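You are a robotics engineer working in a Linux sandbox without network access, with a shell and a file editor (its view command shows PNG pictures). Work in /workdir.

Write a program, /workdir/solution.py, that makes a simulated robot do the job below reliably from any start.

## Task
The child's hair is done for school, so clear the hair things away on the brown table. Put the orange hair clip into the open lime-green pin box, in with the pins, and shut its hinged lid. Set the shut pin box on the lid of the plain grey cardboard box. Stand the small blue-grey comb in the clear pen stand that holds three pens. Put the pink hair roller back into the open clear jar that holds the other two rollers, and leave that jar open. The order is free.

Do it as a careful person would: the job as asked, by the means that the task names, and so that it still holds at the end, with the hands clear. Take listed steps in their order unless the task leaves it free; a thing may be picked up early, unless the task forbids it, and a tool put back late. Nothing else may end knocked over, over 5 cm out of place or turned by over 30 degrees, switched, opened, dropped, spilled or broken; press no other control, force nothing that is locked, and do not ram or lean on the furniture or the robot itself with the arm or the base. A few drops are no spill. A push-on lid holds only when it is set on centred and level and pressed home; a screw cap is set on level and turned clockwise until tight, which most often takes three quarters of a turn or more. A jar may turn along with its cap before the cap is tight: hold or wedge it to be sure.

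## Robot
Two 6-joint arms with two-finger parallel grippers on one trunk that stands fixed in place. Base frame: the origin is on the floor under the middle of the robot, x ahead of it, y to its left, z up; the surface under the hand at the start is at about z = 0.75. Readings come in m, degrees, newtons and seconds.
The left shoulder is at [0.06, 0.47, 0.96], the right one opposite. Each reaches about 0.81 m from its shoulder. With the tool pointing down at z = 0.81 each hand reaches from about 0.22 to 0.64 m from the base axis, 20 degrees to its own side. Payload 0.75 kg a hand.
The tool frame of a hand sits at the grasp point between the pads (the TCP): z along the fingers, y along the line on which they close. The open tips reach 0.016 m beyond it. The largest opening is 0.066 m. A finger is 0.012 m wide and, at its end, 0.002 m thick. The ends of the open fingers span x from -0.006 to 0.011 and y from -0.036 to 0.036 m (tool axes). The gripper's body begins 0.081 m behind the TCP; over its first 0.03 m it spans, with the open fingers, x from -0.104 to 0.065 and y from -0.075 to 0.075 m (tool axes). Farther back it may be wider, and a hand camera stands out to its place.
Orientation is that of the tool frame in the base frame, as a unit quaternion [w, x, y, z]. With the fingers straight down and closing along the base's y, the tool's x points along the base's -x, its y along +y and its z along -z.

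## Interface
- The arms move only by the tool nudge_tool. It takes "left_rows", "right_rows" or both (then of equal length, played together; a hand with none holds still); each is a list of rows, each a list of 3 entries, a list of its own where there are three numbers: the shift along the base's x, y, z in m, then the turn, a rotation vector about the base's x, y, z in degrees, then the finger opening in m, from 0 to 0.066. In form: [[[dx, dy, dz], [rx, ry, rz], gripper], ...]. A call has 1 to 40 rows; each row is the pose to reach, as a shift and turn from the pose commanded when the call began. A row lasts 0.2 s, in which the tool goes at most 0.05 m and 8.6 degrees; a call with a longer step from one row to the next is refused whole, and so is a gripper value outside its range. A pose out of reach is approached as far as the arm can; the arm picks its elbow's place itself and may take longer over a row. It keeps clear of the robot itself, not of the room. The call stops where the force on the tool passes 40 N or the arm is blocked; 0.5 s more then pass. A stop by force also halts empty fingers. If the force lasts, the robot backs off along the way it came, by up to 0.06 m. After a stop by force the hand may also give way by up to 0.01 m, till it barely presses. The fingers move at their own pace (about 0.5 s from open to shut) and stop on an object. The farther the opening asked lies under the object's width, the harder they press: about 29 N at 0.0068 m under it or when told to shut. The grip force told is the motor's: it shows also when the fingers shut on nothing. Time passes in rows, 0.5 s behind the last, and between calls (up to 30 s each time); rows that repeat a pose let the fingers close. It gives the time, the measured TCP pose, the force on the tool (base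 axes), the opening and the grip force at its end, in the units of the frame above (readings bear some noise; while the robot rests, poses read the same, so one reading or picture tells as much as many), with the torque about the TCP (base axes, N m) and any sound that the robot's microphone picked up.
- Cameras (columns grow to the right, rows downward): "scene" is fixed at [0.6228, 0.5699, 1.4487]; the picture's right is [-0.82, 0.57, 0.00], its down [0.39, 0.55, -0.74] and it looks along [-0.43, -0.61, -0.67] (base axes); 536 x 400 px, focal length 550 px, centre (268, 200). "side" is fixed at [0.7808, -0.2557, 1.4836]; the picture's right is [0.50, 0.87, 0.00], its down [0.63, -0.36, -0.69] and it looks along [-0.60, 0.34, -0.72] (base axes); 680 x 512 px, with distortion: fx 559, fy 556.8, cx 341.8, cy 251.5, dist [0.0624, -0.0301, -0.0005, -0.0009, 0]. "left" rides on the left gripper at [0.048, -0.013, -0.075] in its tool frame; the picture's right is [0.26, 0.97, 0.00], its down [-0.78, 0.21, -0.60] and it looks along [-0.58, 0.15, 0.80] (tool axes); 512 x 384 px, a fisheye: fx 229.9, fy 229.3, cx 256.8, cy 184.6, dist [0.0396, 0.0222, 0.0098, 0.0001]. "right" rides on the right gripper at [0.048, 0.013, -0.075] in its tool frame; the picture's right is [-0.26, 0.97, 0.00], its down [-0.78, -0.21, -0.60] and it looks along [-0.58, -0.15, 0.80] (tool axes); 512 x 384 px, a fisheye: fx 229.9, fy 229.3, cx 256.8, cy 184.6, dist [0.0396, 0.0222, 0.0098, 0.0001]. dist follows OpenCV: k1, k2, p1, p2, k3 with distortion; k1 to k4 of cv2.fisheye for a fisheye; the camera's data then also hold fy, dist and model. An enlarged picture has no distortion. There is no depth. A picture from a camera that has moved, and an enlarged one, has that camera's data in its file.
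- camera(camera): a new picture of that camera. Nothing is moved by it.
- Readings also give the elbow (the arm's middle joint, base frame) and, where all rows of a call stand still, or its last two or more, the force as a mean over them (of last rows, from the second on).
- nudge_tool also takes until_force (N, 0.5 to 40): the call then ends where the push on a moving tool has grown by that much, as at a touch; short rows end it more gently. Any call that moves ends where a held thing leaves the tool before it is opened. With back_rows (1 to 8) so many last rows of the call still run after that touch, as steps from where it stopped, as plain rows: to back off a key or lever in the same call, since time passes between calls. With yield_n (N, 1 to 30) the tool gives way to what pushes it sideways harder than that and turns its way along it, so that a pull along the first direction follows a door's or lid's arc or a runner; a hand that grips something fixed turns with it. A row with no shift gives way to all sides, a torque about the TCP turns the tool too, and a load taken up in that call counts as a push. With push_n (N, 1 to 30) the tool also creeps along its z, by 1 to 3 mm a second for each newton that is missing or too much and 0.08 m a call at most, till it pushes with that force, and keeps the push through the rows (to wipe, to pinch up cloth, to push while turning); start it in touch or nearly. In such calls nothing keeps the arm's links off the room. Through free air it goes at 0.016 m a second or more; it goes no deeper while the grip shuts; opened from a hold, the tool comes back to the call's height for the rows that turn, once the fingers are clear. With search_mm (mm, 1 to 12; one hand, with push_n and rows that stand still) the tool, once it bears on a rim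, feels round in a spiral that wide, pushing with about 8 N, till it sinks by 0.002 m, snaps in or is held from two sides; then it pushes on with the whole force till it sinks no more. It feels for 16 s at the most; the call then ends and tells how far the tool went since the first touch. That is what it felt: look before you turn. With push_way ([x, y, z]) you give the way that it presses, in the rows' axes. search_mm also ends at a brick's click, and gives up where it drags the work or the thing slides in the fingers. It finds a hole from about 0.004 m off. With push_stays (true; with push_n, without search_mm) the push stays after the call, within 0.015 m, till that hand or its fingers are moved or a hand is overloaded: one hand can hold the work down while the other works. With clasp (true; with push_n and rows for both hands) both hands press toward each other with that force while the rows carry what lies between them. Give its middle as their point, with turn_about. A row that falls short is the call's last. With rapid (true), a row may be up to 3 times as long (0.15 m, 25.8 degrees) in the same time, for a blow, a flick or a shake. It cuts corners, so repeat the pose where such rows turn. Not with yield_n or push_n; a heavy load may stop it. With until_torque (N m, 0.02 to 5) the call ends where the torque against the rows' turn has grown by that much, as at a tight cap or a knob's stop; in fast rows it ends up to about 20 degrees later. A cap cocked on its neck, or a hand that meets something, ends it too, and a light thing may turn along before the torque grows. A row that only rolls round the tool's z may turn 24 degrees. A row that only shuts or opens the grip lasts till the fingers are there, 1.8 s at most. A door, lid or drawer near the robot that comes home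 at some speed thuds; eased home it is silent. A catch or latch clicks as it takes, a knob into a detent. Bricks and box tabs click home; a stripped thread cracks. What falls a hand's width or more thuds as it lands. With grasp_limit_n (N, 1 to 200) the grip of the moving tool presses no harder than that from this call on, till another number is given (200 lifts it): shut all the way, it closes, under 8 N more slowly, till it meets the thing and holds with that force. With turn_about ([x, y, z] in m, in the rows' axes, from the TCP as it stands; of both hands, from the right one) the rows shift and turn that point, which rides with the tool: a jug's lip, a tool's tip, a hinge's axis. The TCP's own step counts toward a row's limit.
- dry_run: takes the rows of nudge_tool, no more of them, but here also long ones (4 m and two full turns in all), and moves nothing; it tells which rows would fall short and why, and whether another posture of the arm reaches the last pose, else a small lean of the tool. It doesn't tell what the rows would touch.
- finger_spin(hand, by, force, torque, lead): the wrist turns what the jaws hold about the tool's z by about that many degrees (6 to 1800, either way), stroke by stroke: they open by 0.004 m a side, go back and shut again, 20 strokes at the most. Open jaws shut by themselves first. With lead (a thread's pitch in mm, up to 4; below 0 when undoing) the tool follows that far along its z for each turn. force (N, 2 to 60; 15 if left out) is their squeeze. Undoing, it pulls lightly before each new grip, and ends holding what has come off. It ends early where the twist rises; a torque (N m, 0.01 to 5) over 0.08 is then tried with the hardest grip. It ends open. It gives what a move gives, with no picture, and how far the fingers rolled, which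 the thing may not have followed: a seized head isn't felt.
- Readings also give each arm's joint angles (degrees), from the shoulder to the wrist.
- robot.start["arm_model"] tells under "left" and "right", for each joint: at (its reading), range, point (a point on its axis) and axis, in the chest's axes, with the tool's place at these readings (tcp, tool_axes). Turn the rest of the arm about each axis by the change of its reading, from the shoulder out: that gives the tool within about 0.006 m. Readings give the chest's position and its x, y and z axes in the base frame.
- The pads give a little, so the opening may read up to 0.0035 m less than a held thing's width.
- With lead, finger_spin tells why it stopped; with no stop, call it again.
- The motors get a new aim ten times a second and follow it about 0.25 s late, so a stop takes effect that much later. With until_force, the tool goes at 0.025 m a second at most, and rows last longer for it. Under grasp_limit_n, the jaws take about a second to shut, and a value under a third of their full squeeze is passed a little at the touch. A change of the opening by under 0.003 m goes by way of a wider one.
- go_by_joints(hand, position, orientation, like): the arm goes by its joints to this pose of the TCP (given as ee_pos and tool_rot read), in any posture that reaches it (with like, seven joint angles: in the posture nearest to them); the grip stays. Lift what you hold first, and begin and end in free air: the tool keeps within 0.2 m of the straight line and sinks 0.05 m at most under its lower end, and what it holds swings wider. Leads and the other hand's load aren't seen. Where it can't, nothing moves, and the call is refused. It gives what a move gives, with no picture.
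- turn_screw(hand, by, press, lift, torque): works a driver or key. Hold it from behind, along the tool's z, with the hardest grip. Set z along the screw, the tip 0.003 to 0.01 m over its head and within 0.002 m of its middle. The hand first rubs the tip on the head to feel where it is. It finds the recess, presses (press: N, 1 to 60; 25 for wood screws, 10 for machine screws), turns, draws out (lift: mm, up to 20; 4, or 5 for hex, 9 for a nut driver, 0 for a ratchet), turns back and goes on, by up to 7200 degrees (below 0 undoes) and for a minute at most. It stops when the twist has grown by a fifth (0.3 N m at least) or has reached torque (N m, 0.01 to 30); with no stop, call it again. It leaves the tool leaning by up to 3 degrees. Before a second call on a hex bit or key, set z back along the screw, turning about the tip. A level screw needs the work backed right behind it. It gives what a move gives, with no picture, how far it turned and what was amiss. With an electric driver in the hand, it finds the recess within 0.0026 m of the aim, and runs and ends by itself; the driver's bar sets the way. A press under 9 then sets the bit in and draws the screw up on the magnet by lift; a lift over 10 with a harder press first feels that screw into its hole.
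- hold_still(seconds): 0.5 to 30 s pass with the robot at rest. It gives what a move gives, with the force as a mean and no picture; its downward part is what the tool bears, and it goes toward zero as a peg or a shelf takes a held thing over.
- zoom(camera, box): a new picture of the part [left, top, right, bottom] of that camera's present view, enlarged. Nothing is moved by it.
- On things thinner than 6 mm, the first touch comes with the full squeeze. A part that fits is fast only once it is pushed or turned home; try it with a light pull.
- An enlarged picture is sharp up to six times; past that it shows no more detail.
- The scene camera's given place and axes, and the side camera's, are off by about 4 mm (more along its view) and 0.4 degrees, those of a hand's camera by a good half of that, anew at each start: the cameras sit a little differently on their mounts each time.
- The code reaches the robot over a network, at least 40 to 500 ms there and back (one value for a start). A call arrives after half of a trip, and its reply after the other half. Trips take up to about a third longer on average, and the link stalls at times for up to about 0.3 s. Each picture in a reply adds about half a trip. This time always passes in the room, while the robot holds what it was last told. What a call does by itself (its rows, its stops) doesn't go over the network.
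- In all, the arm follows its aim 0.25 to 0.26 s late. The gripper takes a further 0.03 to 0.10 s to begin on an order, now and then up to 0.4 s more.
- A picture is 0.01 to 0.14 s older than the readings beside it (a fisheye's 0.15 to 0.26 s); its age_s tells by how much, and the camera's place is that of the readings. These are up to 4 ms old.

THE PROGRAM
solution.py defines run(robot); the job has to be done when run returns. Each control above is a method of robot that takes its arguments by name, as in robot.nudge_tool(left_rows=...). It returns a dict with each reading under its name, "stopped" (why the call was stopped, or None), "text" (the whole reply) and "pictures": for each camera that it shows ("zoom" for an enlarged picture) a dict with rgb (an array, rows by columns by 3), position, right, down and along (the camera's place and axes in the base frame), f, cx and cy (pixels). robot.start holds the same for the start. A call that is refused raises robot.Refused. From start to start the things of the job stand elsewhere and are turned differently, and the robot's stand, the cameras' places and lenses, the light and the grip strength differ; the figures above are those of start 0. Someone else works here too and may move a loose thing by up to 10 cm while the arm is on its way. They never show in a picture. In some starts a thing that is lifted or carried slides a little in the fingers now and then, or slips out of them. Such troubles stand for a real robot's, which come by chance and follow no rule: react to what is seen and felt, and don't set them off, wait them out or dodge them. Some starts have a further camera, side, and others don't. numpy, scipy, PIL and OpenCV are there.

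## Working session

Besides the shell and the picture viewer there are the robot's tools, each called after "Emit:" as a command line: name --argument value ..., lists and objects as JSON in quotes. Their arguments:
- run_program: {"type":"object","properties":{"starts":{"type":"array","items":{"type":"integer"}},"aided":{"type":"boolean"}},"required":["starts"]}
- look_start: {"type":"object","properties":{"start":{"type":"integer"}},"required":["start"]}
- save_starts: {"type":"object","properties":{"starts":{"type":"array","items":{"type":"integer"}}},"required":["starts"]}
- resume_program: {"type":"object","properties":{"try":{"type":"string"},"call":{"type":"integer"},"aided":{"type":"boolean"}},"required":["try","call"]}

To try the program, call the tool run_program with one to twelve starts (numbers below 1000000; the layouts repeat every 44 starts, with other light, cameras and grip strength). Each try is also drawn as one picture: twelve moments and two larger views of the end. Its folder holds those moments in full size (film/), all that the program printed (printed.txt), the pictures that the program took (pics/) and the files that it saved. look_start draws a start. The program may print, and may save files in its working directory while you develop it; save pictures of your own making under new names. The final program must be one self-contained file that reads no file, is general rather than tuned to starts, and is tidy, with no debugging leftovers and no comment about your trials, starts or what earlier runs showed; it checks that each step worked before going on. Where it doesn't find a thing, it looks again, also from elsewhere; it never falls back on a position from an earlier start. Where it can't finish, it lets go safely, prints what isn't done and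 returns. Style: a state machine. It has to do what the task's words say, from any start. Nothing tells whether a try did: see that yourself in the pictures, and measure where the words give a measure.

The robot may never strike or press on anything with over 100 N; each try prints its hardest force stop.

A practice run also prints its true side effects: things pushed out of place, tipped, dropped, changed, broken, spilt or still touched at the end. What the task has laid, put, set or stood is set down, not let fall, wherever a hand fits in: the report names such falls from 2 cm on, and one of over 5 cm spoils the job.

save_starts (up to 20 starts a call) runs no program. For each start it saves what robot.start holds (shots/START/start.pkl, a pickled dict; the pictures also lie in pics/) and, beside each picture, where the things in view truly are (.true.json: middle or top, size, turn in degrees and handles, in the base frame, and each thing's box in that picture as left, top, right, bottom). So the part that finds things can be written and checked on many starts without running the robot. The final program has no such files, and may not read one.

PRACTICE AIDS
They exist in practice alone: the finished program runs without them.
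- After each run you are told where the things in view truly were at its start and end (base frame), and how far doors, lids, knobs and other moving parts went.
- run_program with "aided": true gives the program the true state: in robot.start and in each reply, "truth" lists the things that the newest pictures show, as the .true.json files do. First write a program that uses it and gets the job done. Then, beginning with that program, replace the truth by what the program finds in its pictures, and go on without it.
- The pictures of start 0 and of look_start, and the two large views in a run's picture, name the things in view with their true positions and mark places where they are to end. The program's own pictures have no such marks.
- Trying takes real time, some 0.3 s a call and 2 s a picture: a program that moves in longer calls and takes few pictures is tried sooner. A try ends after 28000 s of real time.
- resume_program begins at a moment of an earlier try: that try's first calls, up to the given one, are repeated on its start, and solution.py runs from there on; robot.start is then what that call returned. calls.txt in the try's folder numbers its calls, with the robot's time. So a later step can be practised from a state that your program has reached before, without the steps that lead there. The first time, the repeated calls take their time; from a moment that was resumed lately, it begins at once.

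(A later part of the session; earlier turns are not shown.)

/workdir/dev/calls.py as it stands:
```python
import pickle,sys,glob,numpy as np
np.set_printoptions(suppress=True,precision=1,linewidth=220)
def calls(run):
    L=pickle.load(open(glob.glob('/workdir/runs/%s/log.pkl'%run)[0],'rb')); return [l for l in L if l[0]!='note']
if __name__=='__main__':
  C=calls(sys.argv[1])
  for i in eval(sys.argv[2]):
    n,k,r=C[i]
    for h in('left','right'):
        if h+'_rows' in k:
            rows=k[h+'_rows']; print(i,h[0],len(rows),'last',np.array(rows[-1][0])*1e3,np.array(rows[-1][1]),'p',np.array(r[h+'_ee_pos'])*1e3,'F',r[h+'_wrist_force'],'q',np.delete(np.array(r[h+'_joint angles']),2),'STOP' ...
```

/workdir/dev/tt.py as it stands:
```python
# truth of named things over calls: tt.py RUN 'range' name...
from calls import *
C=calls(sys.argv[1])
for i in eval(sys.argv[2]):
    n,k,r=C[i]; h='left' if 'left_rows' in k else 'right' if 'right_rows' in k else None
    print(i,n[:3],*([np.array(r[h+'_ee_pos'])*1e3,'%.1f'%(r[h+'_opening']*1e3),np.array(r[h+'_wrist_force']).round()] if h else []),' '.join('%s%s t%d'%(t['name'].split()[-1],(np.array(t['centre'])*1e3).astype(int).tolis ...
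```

```bash
cd /workdir/dev; cat vw.py; python3 tt.py 046_start108 'list(range(196,237))+[250,251,252,378,395,396,398,430,444,445,446,447]' 'orange hair clip' 'pin box' 'pin box lid' | cut -c1-170
```

```text
from lg import *
import glob
def run_views(run):
    path=glob.glob('/workdir/runs/%s/log.pkl'%(run if '_' in str(run) else '%03d_*'%int(run)))[0]
    st,V=views(path)
    for v in V:
        v.hidden=np.unpackbits(v.info['hidden'])[:v.hidden.size].reshape(v.hidden.shape)
        v.things={k:Sighting(Pose(*p),a,1) for k,(p,a) in v.info['things'].items()}; v.tool=Pose(*v.info['tool'])
        v.held=v.info['held'] and v.tool@Pose(*v.info['held']).inv()
    return {v.info['n']:v for v in V}
def over(w,v,name,S,col):
    sh=SHAPES['ring' if name=='roller' and col!=(255,255,0) and upright(S.pose) else name]
    parts=[S.pose.apply(p) for p in sh.parts(S.angle)]; A=np.vstack(parts)
    a,b,t,_=edge_probes(v,sh,parts); dots(w,(A[a]+t*(A[b]-A[a]))[::2],col)
def show(v,size=None,X=None,px=384,marks=True):
    w=v.at(v.pose); w.rgb=v.rgb.copy()
    if size: w=crop(v,v.tool.p+v.tool.R[:,2]*0.02 if X is None else X,size,px)
    if marks:
        for k,S in v.things.items():
            if v.held is not None and k==v.info['name']: over(w,v,k,S._replace(pose=v.held),(255,255,0))
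            else: over(w,v,k,S,(0,255,255))
    return w.rgb
if __name__=='__main__':
    V=run_views(sys.argv[1]); ims=[];lab=[]
    for a in sys.argv[2:]:
        a=a.split(':'); v=V[int(a[0])]; X=None
        if len(a)>2 and a[2] in v.things: X=v.things[a[2]].pose.apply(SHAPES[a[2]].points).mean(0)
        ims.append(show(v,float(a[1]) if len(a)>1 and a[1] else None,X,marks=a[-1]!='raw')); lab.append(a[0])
    sheet(ims,3 if ims[0].shape[1]>400 else 4,'../v/a.png',lab)
196 nud [ 649.  -220.8  798. ] 11.1 [21. 11. -9.] clip[661,-225,781]t0box[421,-77,760]t0lid[400,-113,798]t0 []
197 cam clip[661,-225,781]t0box[421,-77,760]t0lid[400,-113,798]t0 
198 nud [417.2 -63.3 827.7] 11.0 [2. 5. 5.] clip[427,-75,807]t2box[421,-77,760]t0lid[400,-113,798]t0 
199 nud [412.4 -65.5 809.5] 11.0 [-10. -20.   4.] clip[422,-77,789]t2box[421,-77,760]t0lid[400,-113,798]t0 
200 cam clip[422,-77,789]t2box[421,-77,760]t0lid[400,-113,798]t0 
201 nud [411.5 -65.3 791.7] 11.0 [ -8. -13.   5.] clip[421,-77,771]t2box[421,-77,760]t0lid[400,-113,798]t0 
202 nud [412.1 -62.7 785.9] 11.0 [-1. -2.  5.] clip[422,-74,765]t2box[421,-77,760]t0lid[400,-113,798]t0 
203 nud [410.9 -64.6 779.8] 11.0 [-2. -5.  5.] clip[420,-77,759]t2box[420,-79,760]t0lid[400,-115,798]t0 
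204 nud [411.5 -64.8 780.1] 11.1 [-4. -8.  6.] clip[421,-77,759]t7box[419,-79,760]t0lid[400,-116,798]t0 
205 nud [410.5 -65.8 778. ] 19.2 [ -6. -12.   5.] clip[418,-76,758]t28box[419,-79,760]t0lid[400,-116,798]t0 
206 nud [408.7 -68.4 789.5] 19.2 [ 12.  19. -10.] clip[416,-79,758]t31box[419,-79,760]t0lid[400,-116,798]t0 
207 nud [408.8 -68.6 806. ] 19.2 [ 9. 14. -8.] clip[416,-79,758]t31box[419,-79,760]t0lid[400,-116,798]t0 
208 nud [424.  -85.8 925.2] 19.2 [ 5.  5. -7.] clip[416,-79,758]t31box[419,-79,760]t0lid[400,-116,798]t0 
209 nud [423.8 -85.8 927.6] 65.9 [-3. -2. -9.] clip[416,-79,758]t31box[419,-79,760]t0lid[400,-116,798]t0 
210 cam clip[416,-79,758]t31box[419,-79,760]t0lid[400,-116,798]t0 
211 nud [408.  -75.3 918.5] 65.9 [-18. -21.  -4.] clip[416,-79,758]t31box[419,-79,760]t0lid[400,-116,798]t0 
212 nud [407.9 -74.  918.4] 65.9 [-11. -14.  -2.] clip[416,-79,758]t31box[419,-79,760]t0lid[400,-116,798]t0 
213 cam clip[416,-79,758]t31box[419,-79,760]t0lid[400,-116,798]t0 
214 nud [ 386.1 -140.7  882.1] 65.9 [14. 13. -3.] clip[416,-79,758]t31box[419,-79,760]t0lid[400,-116,798]t0 
215 cam clip[416,-79,758]t31box[419,-79,760]t0lid[400,-116,798]t0 
216 nud [ 386.1 -141.5  882.3] 2.6 [10. 10. -4.] clip[416,-79,758]t31box[419,-79,760]t0lid[400,-116,798]t0 
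217 nud [ 384.7 -142.3  854.5] 2.6 [2. 2. 5.] clip[416,-79,758]t31box[419,-79,760]t0lid[400,-116,798]t0 
218 nud [ 384.3 -141.7  842.7] 2.6 [3. 3. 6.] clip[416,-79,758]t31box[419,-79,760]t0lid[400,-116,798]t0 
219 nud [ 383.9 -142.1  828.3] 2.6 [2. 1. 8.] clip[416,-79,758]t31box[419,-79,760]t0lid[400,-116,798]t0 
220 nud [ 383.5 -142.4  820.4] 2.6 [ 1. -0.  6.] clip[416,-79,758]t31box[419,-79,760]t0lid[400,-116,798]t0 
221 nud [ 385.3 -140.9  818.4] 2.6 [4. 2. 6.] clip[416,-79,758]t31box[419,-79,760]t0lid[400,-116,798]t0 
222 nud [ 398.3 -117.4  831.1] 2.6 [-13. -12.   1.] clip[418,-75,758]t33box[421,-76,760]t0lid[405,-105,801]t0 
223 nud [417.5 -78.7 816. ] 2.6 [-13. -14.   3.] clip[425,-73,758]t27box[421,-76,760]t0lid[418,-81,790]t0 
224 nud [423.2 -69.9 800.1] 2.6 [-12. -14.   6.] clip[430,-73,762]t17box[422,-74,760]t0lid[422,-75,779]t0 
225 nud [425.2 -66.5 800. ] 2.6 [-12. -14.   9.] clip[432,-69,762]t17box[424,-71,760]t0lid[424,-72,779]t0 
226 nud [426.1 -64.6 800. ] 2.6 [-2. -3. 13.] clip[433,-67,762]t16box[425,-69,760]t0lid[425,-70,779]t0 
227 nud [427.2 -62.9 799.8] 2.6 [ 1. -1. 16.] clip[434,-66,763]t16box[426,-67,760]t0lid[426,-68,779]t0 
228 nud [427.9 -61.7 799.1] 2.6 [-3. -4. 19.] clip[435,-65,764]t14box[427,-66,760]t0lid[427,-66,778]t0 
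229 nud [429.4 -60.3 797.2] 2.6 [ 0.  1. 22.] clip[443,-74,764]t36box[429,-65,760]t0lid[429,-65,777]t0 
230 nud [423.6 -68.8 820.9] 2.6 [ -1.  -2. -10.] clip[441,-77,764]t36box[426,-68,760]t0lid[426,-68,777]t0 
231 nud [407.6 -72.9 869.2] 2.6 [-5. -7.  2.] clip[441,-77,764]t36box[426,-68,760]t0lid[426,-68,777]t0 
232 nud [407.2 -72.4 869. ] 66.2 [-3. -5.  3.] clip[441,-77,764]t36box[426,-68,760]t0lid[426,-68,777]t0 
233 cam clip[441,-77,764]t36box[426,-68,760]t0lid[426,-68,777]t0 
234 nud [420.9 -87.8 869.6] 66.2 [13. 15. -4.] clip[441,-77,764]t36box[426,-68,760]t0lid[426,-68,777]t0 
235 nud [421.4 -88.2 869.7] 66.2 [14. 15. -2.] clip[441,-77,764]t36box[426,-68,760]t0lid[426,-68,777]t0 
236 cam clip[441,-77,764]t36box[426,-68,760]t0lid[426,-68,777]t0 
250 nud [432.6 -44.8 798.2] 1.3 [-3. -2. 18.] clip[445,-72,762]t35box[431,-64,760]t0lid[431,-64,777]t0 
251 nud [433.9 -43.7 798.1] 1.3 [ 6. 11. 23.] clip[446,-71,756]t3box[432,-63,760]t0lid[432,-63,777]t0 
252 nud [435.1 -42.1 797.8] 1.4 [-2. -0. 26.] clip[448,-69,756]t3box[433,-61,760]t0lid[433,-61,777]t0 
378 cam clip[464,-44,756]t3box[450,-35,760]t0lid[450,-35,777]t0 
395 nud [463.6 -40.2 776.6] 56.9 [-13. -13.   4.] clip[463,-43,757]t4box[448,-34,760]t0lid[448,-34,777]t0 
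396 cam clip[463,-43,757]t4box[448,-34,760]t0lid[448,-34,777]t0 
398 nud [460.5 -43.9 795.2] 56.9 [ 6.  6. -9.] clip[459,-46,776]t5box[445,-38,779]t2lid[445,-37,796]t0 
430 nud [309.7  44.4 774. ] 57.9 [ 2. -3.  6.] clip[332,13,756]t3box[318,22,760]t0lid[318,22,777]t0 
444 nud [588.6 112.7 836.4] 57.2 [ 5. -4. 11.] clip[613,80,820]t4box[601,92,823]t1lid[601,92,840]t0 
445 nud [588.8 112.5 836.1] 57.2 [-17.  10.   4.] clip[613,80,820]t4box[601,92,823]t0lid[601,92,839]t0 
446 nud [588.6 112.6 836.2] 66.0 [-7.  5. -1.] clip[612,80,820]t3box[600,91,823]t0lid[601,92,837]t0 
447 nud [588.3 113.2 848.7] 66.0 [ -2.   2. -10.] clip[612,80,820]t3box[600,91,823]t0lid[601,92,837]t0 
```

```bash
cd /workdir/dev; OMP_NUM_THREADS=1 python3 vw.py 046_start108 '177:0.05:pin box:raw' '210:0.05:pin box:raw' '213:0.05:pin box:raw' '233:0.05:pin box:raw' '236:0.05:pin box:raw' '259:0.05:pin box:raw' '378:0.05:pin box:raw' '454:0.05:pin box:raw'; python3 tt.py 046_start108 '[138,152,164,165,169,177,203,213,222,223,224,229,236,251,259,378,430,445,446,454]' 'hair pin' 'pin box' | cut -c1-200
```

```text
138 nud [ 280.7  469.  1019.5] 65.9 [14. -2.  4.] box[537,-33,760]t0 []
152 nud [555.4 -52.2 778.7] 2.5 [-19. -18.   3.] box[537,-33,760]t0pin[538,-32,755]t0pin[550,-25,755]t0pin[526,-39,755]t0 
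164 nud [447.4 -85.6 778.4] 2.1 [-1. -2. 11.] box[421,-78,760]t0pin[413,-91,755]t0pin[397,-74,766]t43pin[394,-85,772]t48 
165 nud [447.8 -84.8 778.6] 2.1 [-2. -4.  7.] box[421,-77,760]t0pin[413,-90,755]t0pin[397,-73,766]t43pin[394,-84,772]t48 
169 nud [444.7 -83.6 780.2] 12.3 [ 8.  7. -9.] box[421,-77,760]t0pin[413,-90,755]t0pin[394,-83,772]t48pin[397,-73,766]t43 
177 cam box[421,-77,760]t0pin[394,-83,772]t48pin[397,-73,766]t43pin[413,-90,755]t0 
203 nud [410.9 -64.6 779.8] 11.0 [-2. -5.  5.] box[420,-79,760]t0pin[399,-78,764]t23pin[421,-84,755]t0pin[413,-92,755]t0 
213 cam box[419,-79,760]t0pin[392,-80,767]t31pin[419,-87,755]t0pin[411,-94,755]t0 
222 nud [ 398.3 -117.4  831.1] 2.6 [-13. -12.   1.] box[421,-76,760]t0pin[395,-75,767]t33pin[412,-91,755]t0pin[420,-84,755]t0 
223 nud [417.5 -78.7 816. ] 2.6 [-13. -14.   3.] box[421,-76,760]t0pin[402,-68,765]t27pin[420,-83,755]t0pin[413,-90,755]t0 
224 nud [423.2 -69.9 800.1] 2.6 [-12. -14.   6.] box[422,-74,760]t0pin[408,-67,767]t17pin[421,-82,755]t0pin[414,-89,755]t0 
229 nud [429.4 -60.3 797.2] 2.6 [ 0.  1. 22.] box[429,-65,760]t0pin[417,-59,769]t6pin[428,-73,755]t0pin[420,-80,755]t0 
236 cam box[426,-68,760]t0pin[415,-62,769]t7pin[418,-83,755]t0pin[426,-76,755]t0 
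251 nud [433.9 -43.7 798.1] 1.3 [ 6. 11. 23.] box[432,-63,760]t0pin[420,-57,770]t5pin[431,-71,755]t0pin[423,-78,755]t0 
259 cam box[432,-63,760]t0pin[420,-57,769]t7pin[423,-78,755]t0pin[431,-71,755]t0 
378 cam box[450,-35,760]t0pin[439,-29,768]t8pin[440,-50,755]t0pin[448,-43,755]t0 
430 nud [309.7  44.4 774. ] 57.9 [ 2. -3.  6.] box[318,22,760]t0pin[307,26,757]t5pin[315,12,755]t0pin[307,5,755]t0 
445 nud [588.8 112.5 836.1] 57.2 [-17.  10.   4.] box[601,92,823]t0pin[591,99,820]t5pin[596,83,818]t0pin[587,79,818]t0 
446 nud [588.6 112.6 836.2] 66.0 [-7.  5. -1.] box[600,91,823]t0pin[591,98,820]t5pin[596,83,818]t0pin[586,78,818]t0 
454 cam box[600,91,823]t0pin[591,98,820]t5pin[586,78,818]t0pin[596,83,818]t0 
```

View /workdir/v/a.png

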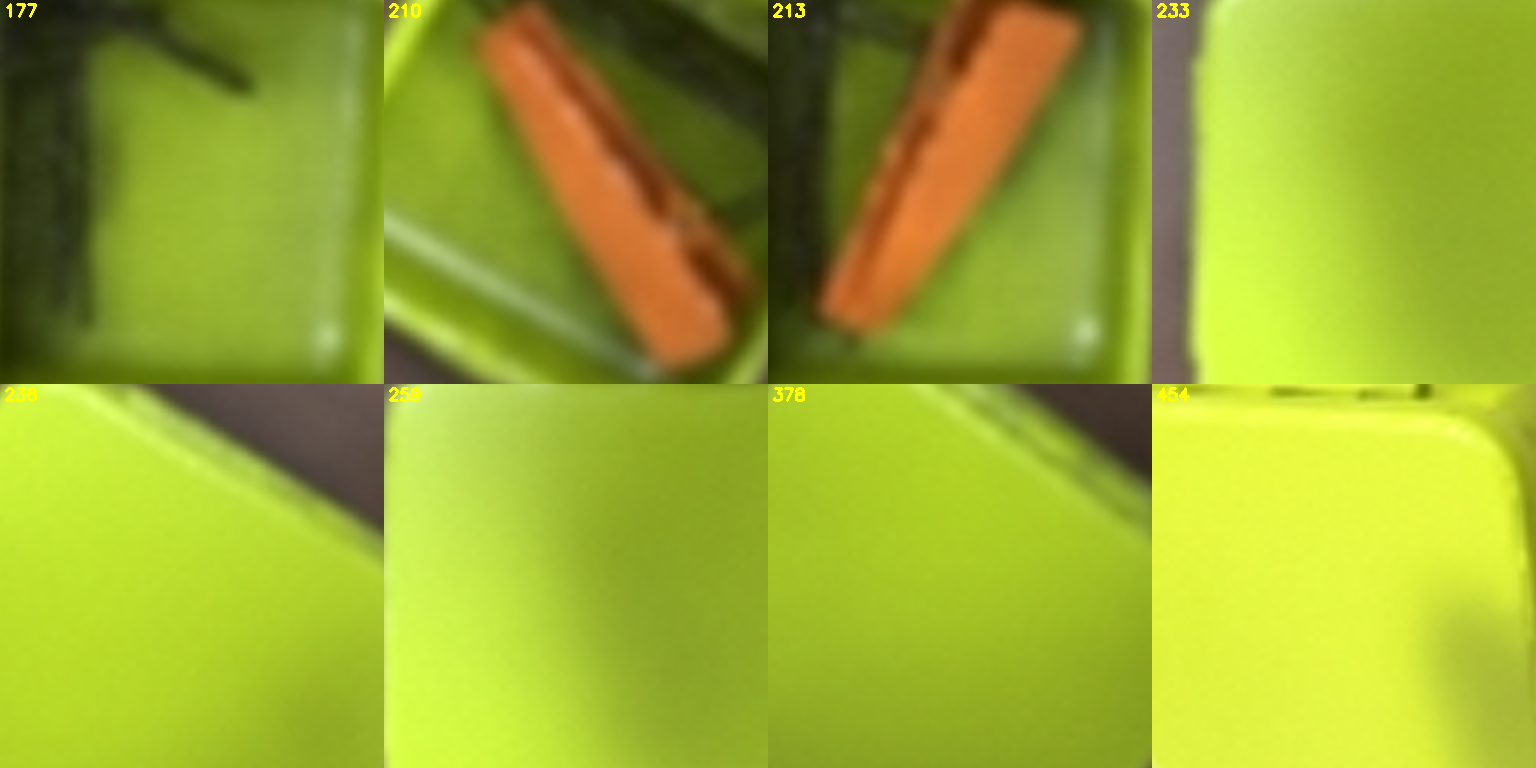

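```bash
cd /workdir/dev; python3 tt.py 046_start108 'range(145,172)' 'hair pin' 'pin box' 'pin box lid'| cut -c1-200; python3 calls.py 046_start108 'range(150,165)'; OMP_NUM_THREADS=1 python3 vw.py 046_start108 '145:0.12:pin box:raw' '153:0.12::raw' '155:0.12::raw' '158:0.12::raw' '174:0.12:pin box:raw' '177:0.12:pin box:raw' '213:0.12:pin box:raw' '236:0.12:pin box:raw'
```

```text
145 cam box[537,-33,760]t0lid[503,-53,799]t0pin[537,-32,755]t0pin[549,-25,755]t0pin[525,-39,755]t0 ['right']
146 nud [553.3 -54.3 798.2] 18.2 [7. 4. 6.] box[537,-33,760]t0lid[503,-53,799]t0pin[537,-32,755]t0pin[549,-25,755]t0pin[525,-40,755]t0 
147 nud [553.6 -54.2 795.3] 18.2 [-26. -24.   3.] box[537,-33,760]t0lid[501,-54,799]t0pin[537,-32,755]t0pin[549,-25,755]t0pin[525,-40,755]t0 
148 nud [554.5 -53.  795.6] 18.2 [19. 17. -6.] box[537,-33,760]t0lid[501,-54,799]t0pin[537,-32,755]t0pin[549,-25,755]t0pin[525,-40,755]t0 
149 nud [554.8 -52.3 788. ] 18.2 [6. 4. 5.] box[537,-33,760]t0lid[501,-54,799]t0pin[537,-32,755]t0pin[549,-25,755]t0pin[525,-40,755]t0 
150 nud [554.7 -53.3 779.7] 18.2 [-16. -15.   6.] box[537,-33,760]t0lid[501,-54,799]t0pin[537,-32,755]t0pin[549,-25,755]t0pin[525,-40,755]t0 
151 nud [555.4 -52.3 778.7] 2.5 [-22. -20.   3.] box[537,-33,760]t0lid[502,-54,799]t0pin[538,-33,755]t0pin[550,-25,755]t0pin[526,-40,755]t0 
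152 nud [555.4 -52.2 778.7] 2.5 [-19. -18.   3.] box[537,-33,760]t0lid[502,-54,799]t0pin[538,-32,755]t0pin[550,-25,755]t0pin[526,-39,755]t0 
153 cam box[537,-33,760]t0lid[502,-54,799]t0pin[538,-32,755]t0pin[550,-25,755]t0pin[526,-39,755]t0 
154 nud [554.8 -51.6 809.1] 2.3 [-7. -7. -8.] box[537,-32,790]t4lid[499,-54,825]t0pin[524,-39,783]t4pin[517,-17,795]t43pin[509,-24,800]t44 
155 cam box[537,-32,790]t4lid[499,-54,825]t0pin[524,-39,783]t4pin[517,-17,795]t43pin[509,-24,800]t44 
156 nud [445.3 -86.3 818.2] 2.3 [4. 3. 6.] box[419,-78,799]t8lid[396,-118,831]t0pin[411,-90,792]t8pin[394,-74,804]t43pin[391,-85,808]t41 
157 nud [445.3 -87.6 807.4] 2.3 [3. 3. 5.] box[419,-79,788]t7lid[395,-119,820]t0pin[411,-91,781]t7pin[394,-76,793]t43pin[391,-86,797]t41 
158 cam box[419,-79,788]t7lid[395,-119,820]t0pin[411,-91,781]t7pin[394,-76,793]t43pin[391,-87,797]t41 
159 nud [444.3 -88.8 788.9] 2.3 [-1.  1.  6.] box[418,-80,769]t7lid[395,-120,802]t0pin[411,-93,763]t7pin[393,-77,775]t43pin[390,-88,779]t41 
160 nud [446.  -88.8 783. ] 2.3 [-14. -14.   6.] box[420,-80,763]t7lid[397,-120,796]t0pin[412,-93,757]t7pin[395,-77,769]t43pin[392,-88,773]t41 
161 nud [446.9 -87.8 782.6] 2.1 [ 0. -2.  9.] box[421,-79,763]t7lid[398,-119,797]t0pin[413,-92,756]t7pin[396,-76,768]t43pin[393,-87,773]t41 
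162 nud [447.1 -86.8 781.2] 2.1 [-2. -4.  9.] box[421,-79,762]t5lid[399,-118,797]t0pin[413,-92,756]t5pin[396,-76,768]t43pin[393,-86,772]t43 
163 nud [447.1 -86.1 779.6] 2.1 [1. 0. 8.] box[421,-78,761]t2lid[400,-115,798]t0pin[413,-91,755]t2pin[397,-75,767]t43pin[394,-85,772]t46 
164 nud [447.4 -85.6 778.4] 2.1 [-1. -2. 11.] box[421,-78,760]t0lid[400,-114,798]t0pin[413,-91,755]t0pin[397,-74,766]t43pin[394,-85,772]t48 
165 nud [447.8 -84.8 778.6] 2.1 [-2. -4.  7.] box[421,-77,760]t0lid[400,-113,798]t0pin[413,-90,755]t0pin[397,-73,766]t43pin[394,-84,772]t48 
166 nud [446.1 -84.2 777.3] 11.7 [ 1. -1.  5.] box[421,-77,760]t0lid[400,-113,798]t0pin[413,-90,755]t0pin[397,-73,766]t43pin[394,-83,772]t48 
167 nud [445.8 -84.1 777. ] 9.1 [-1. -1.  6.] box[421,-77,760]t0lid[400,-113,798]t0pin[413,-90,755]t0pin[397,-73,766]t43pin[394,-83,772]t48 
168 nud [445.6 -83.3 780.2] 9.1 [ 13.  12. -10.] box[421,-77,760]t0lid[400,-113,798]t0pin[413,-90,755]t0pin[397,-73,766]t43pin[394,-83,772]t48 
169 nud [444.7 -83.6 780.2] 12.3 [ 8.  7. -9.] box[421,-77,760]t0lid[400,-113,798]t0pin[413,-90,755]t0pin[394,-83,772]t48pin[397,-73,766]t43 
170 nud [445.1 -82.2 795.8] 12.3 [ 0.  0. -9.] box[421,-77,760]t0lid[400,-113,798]t0pin[413,-90,755]t0pin[394,-83,772]t48pin[397,-73,766]t43 
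171 nud [444.3 -82.6 814.2] 12.3 [ -1.  -2. -10.] box[421,-77,760]t0lid[400,-113,798]t0pin[394,-83,772]t48pin[413,-90,755]t0pin[397,-73,766]t43 
150 r 2 last [ 2.   1.9 -3.6] [ 0.1 -0.2 -0.1] p [554.7 -53.3 779.7] F [-16.0, -15.1, 5.5] q [41.4 62.1 43.3 -4.9 55.8  7.4] 
151 r 3 last [0. 0. 0.] [0 0 0] p [555.4 -52.3 778.7] F [-21.7, -20.2, 3.3] q [41.4 62.6 42.4 -4.9 56.2  7.4] 
152 r 3 last [0. 0. 0.] [0 0 0] p [555.4 -52.2 778.7] F [-19.4, -17.9, 2.7] q [41.4 62.6 42.4 -4.9 56.2  7.4] 
154 r 6 last [ 3.   4.6 58.2] [ 1.3 -1.5  0.2] p [554.8 -51.6 809.1] F [-7.1, -6.9, -7.6] q [41.6 60.7 40.2 -5.1 60.9  7.2] 
156 r 33 last [-116.5  -40.1  -26.5] [-3.   1.8 29.4] p [445.3 -86.3 818.2] F [4.1, 3.1, 6.3] q [ 43.2  36.6  85.1   7.   40.4 -27.1] 
157 r 2 last [  2.8  -3.6 -10.4] [-0.3 -0.1 -0.7] p [445.3 -87.6 807.4] F [3.4, 3.4, 4.8] q [ 43.2  37.5  85.8   6.8  38.8 -26.8] 
159 r 3 last [ -0.4  -0.  -17.3] [0.  0.2 0.2] p [444.3 -88.8 788.9] F [-0.8, 0.7, 6.1] q [ 43.1  39.5  86.1   7.7  36.9 -27.8] 
160 r 2 last [ 4.4  4.1 -2.8] [ 0.6 -0.8  0.1] p [446.  -88.8 783. ] F [-13.9, -13.5, 5.5] q [ 43.   40.3  85.9   7.4  36.2 -27.8] 
161 r 1 last [-6.2 -0.7 -7.5] [-0.4  0.5  0.3] p [446.9 -87.8 782.6] F [0.5, -1.9, 8.9] q [ 43.1  40.4  85.9   7.4  35.7 -27.8] 
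162 r 1 last [-0.  -0.  -2.5] [-0.  0.  0.] p [447.1 -86.8 781.2] F [-2.3, -3.9, 8.7] q [ 43.2  40.6  85.9   7.4  35.3 -27.8] 
163 r 1 last [-0.  -0.  -2.5] [-0.  0.  0.] p [447.1 -86.1 779.6] F [0.7, 0.2, 8.5] q [ 43.2  40.9  85.9   7.5  34.8 -27.8] 
164 r 1 last [-0.  -0.  -2.5] [-0.  0.  0.] p [447.4 -85.6 778.4] F [-1.3, -2.1, 11.2] q [ 43.2  41.   85.9   7.6  34.6 -27.8] 
```

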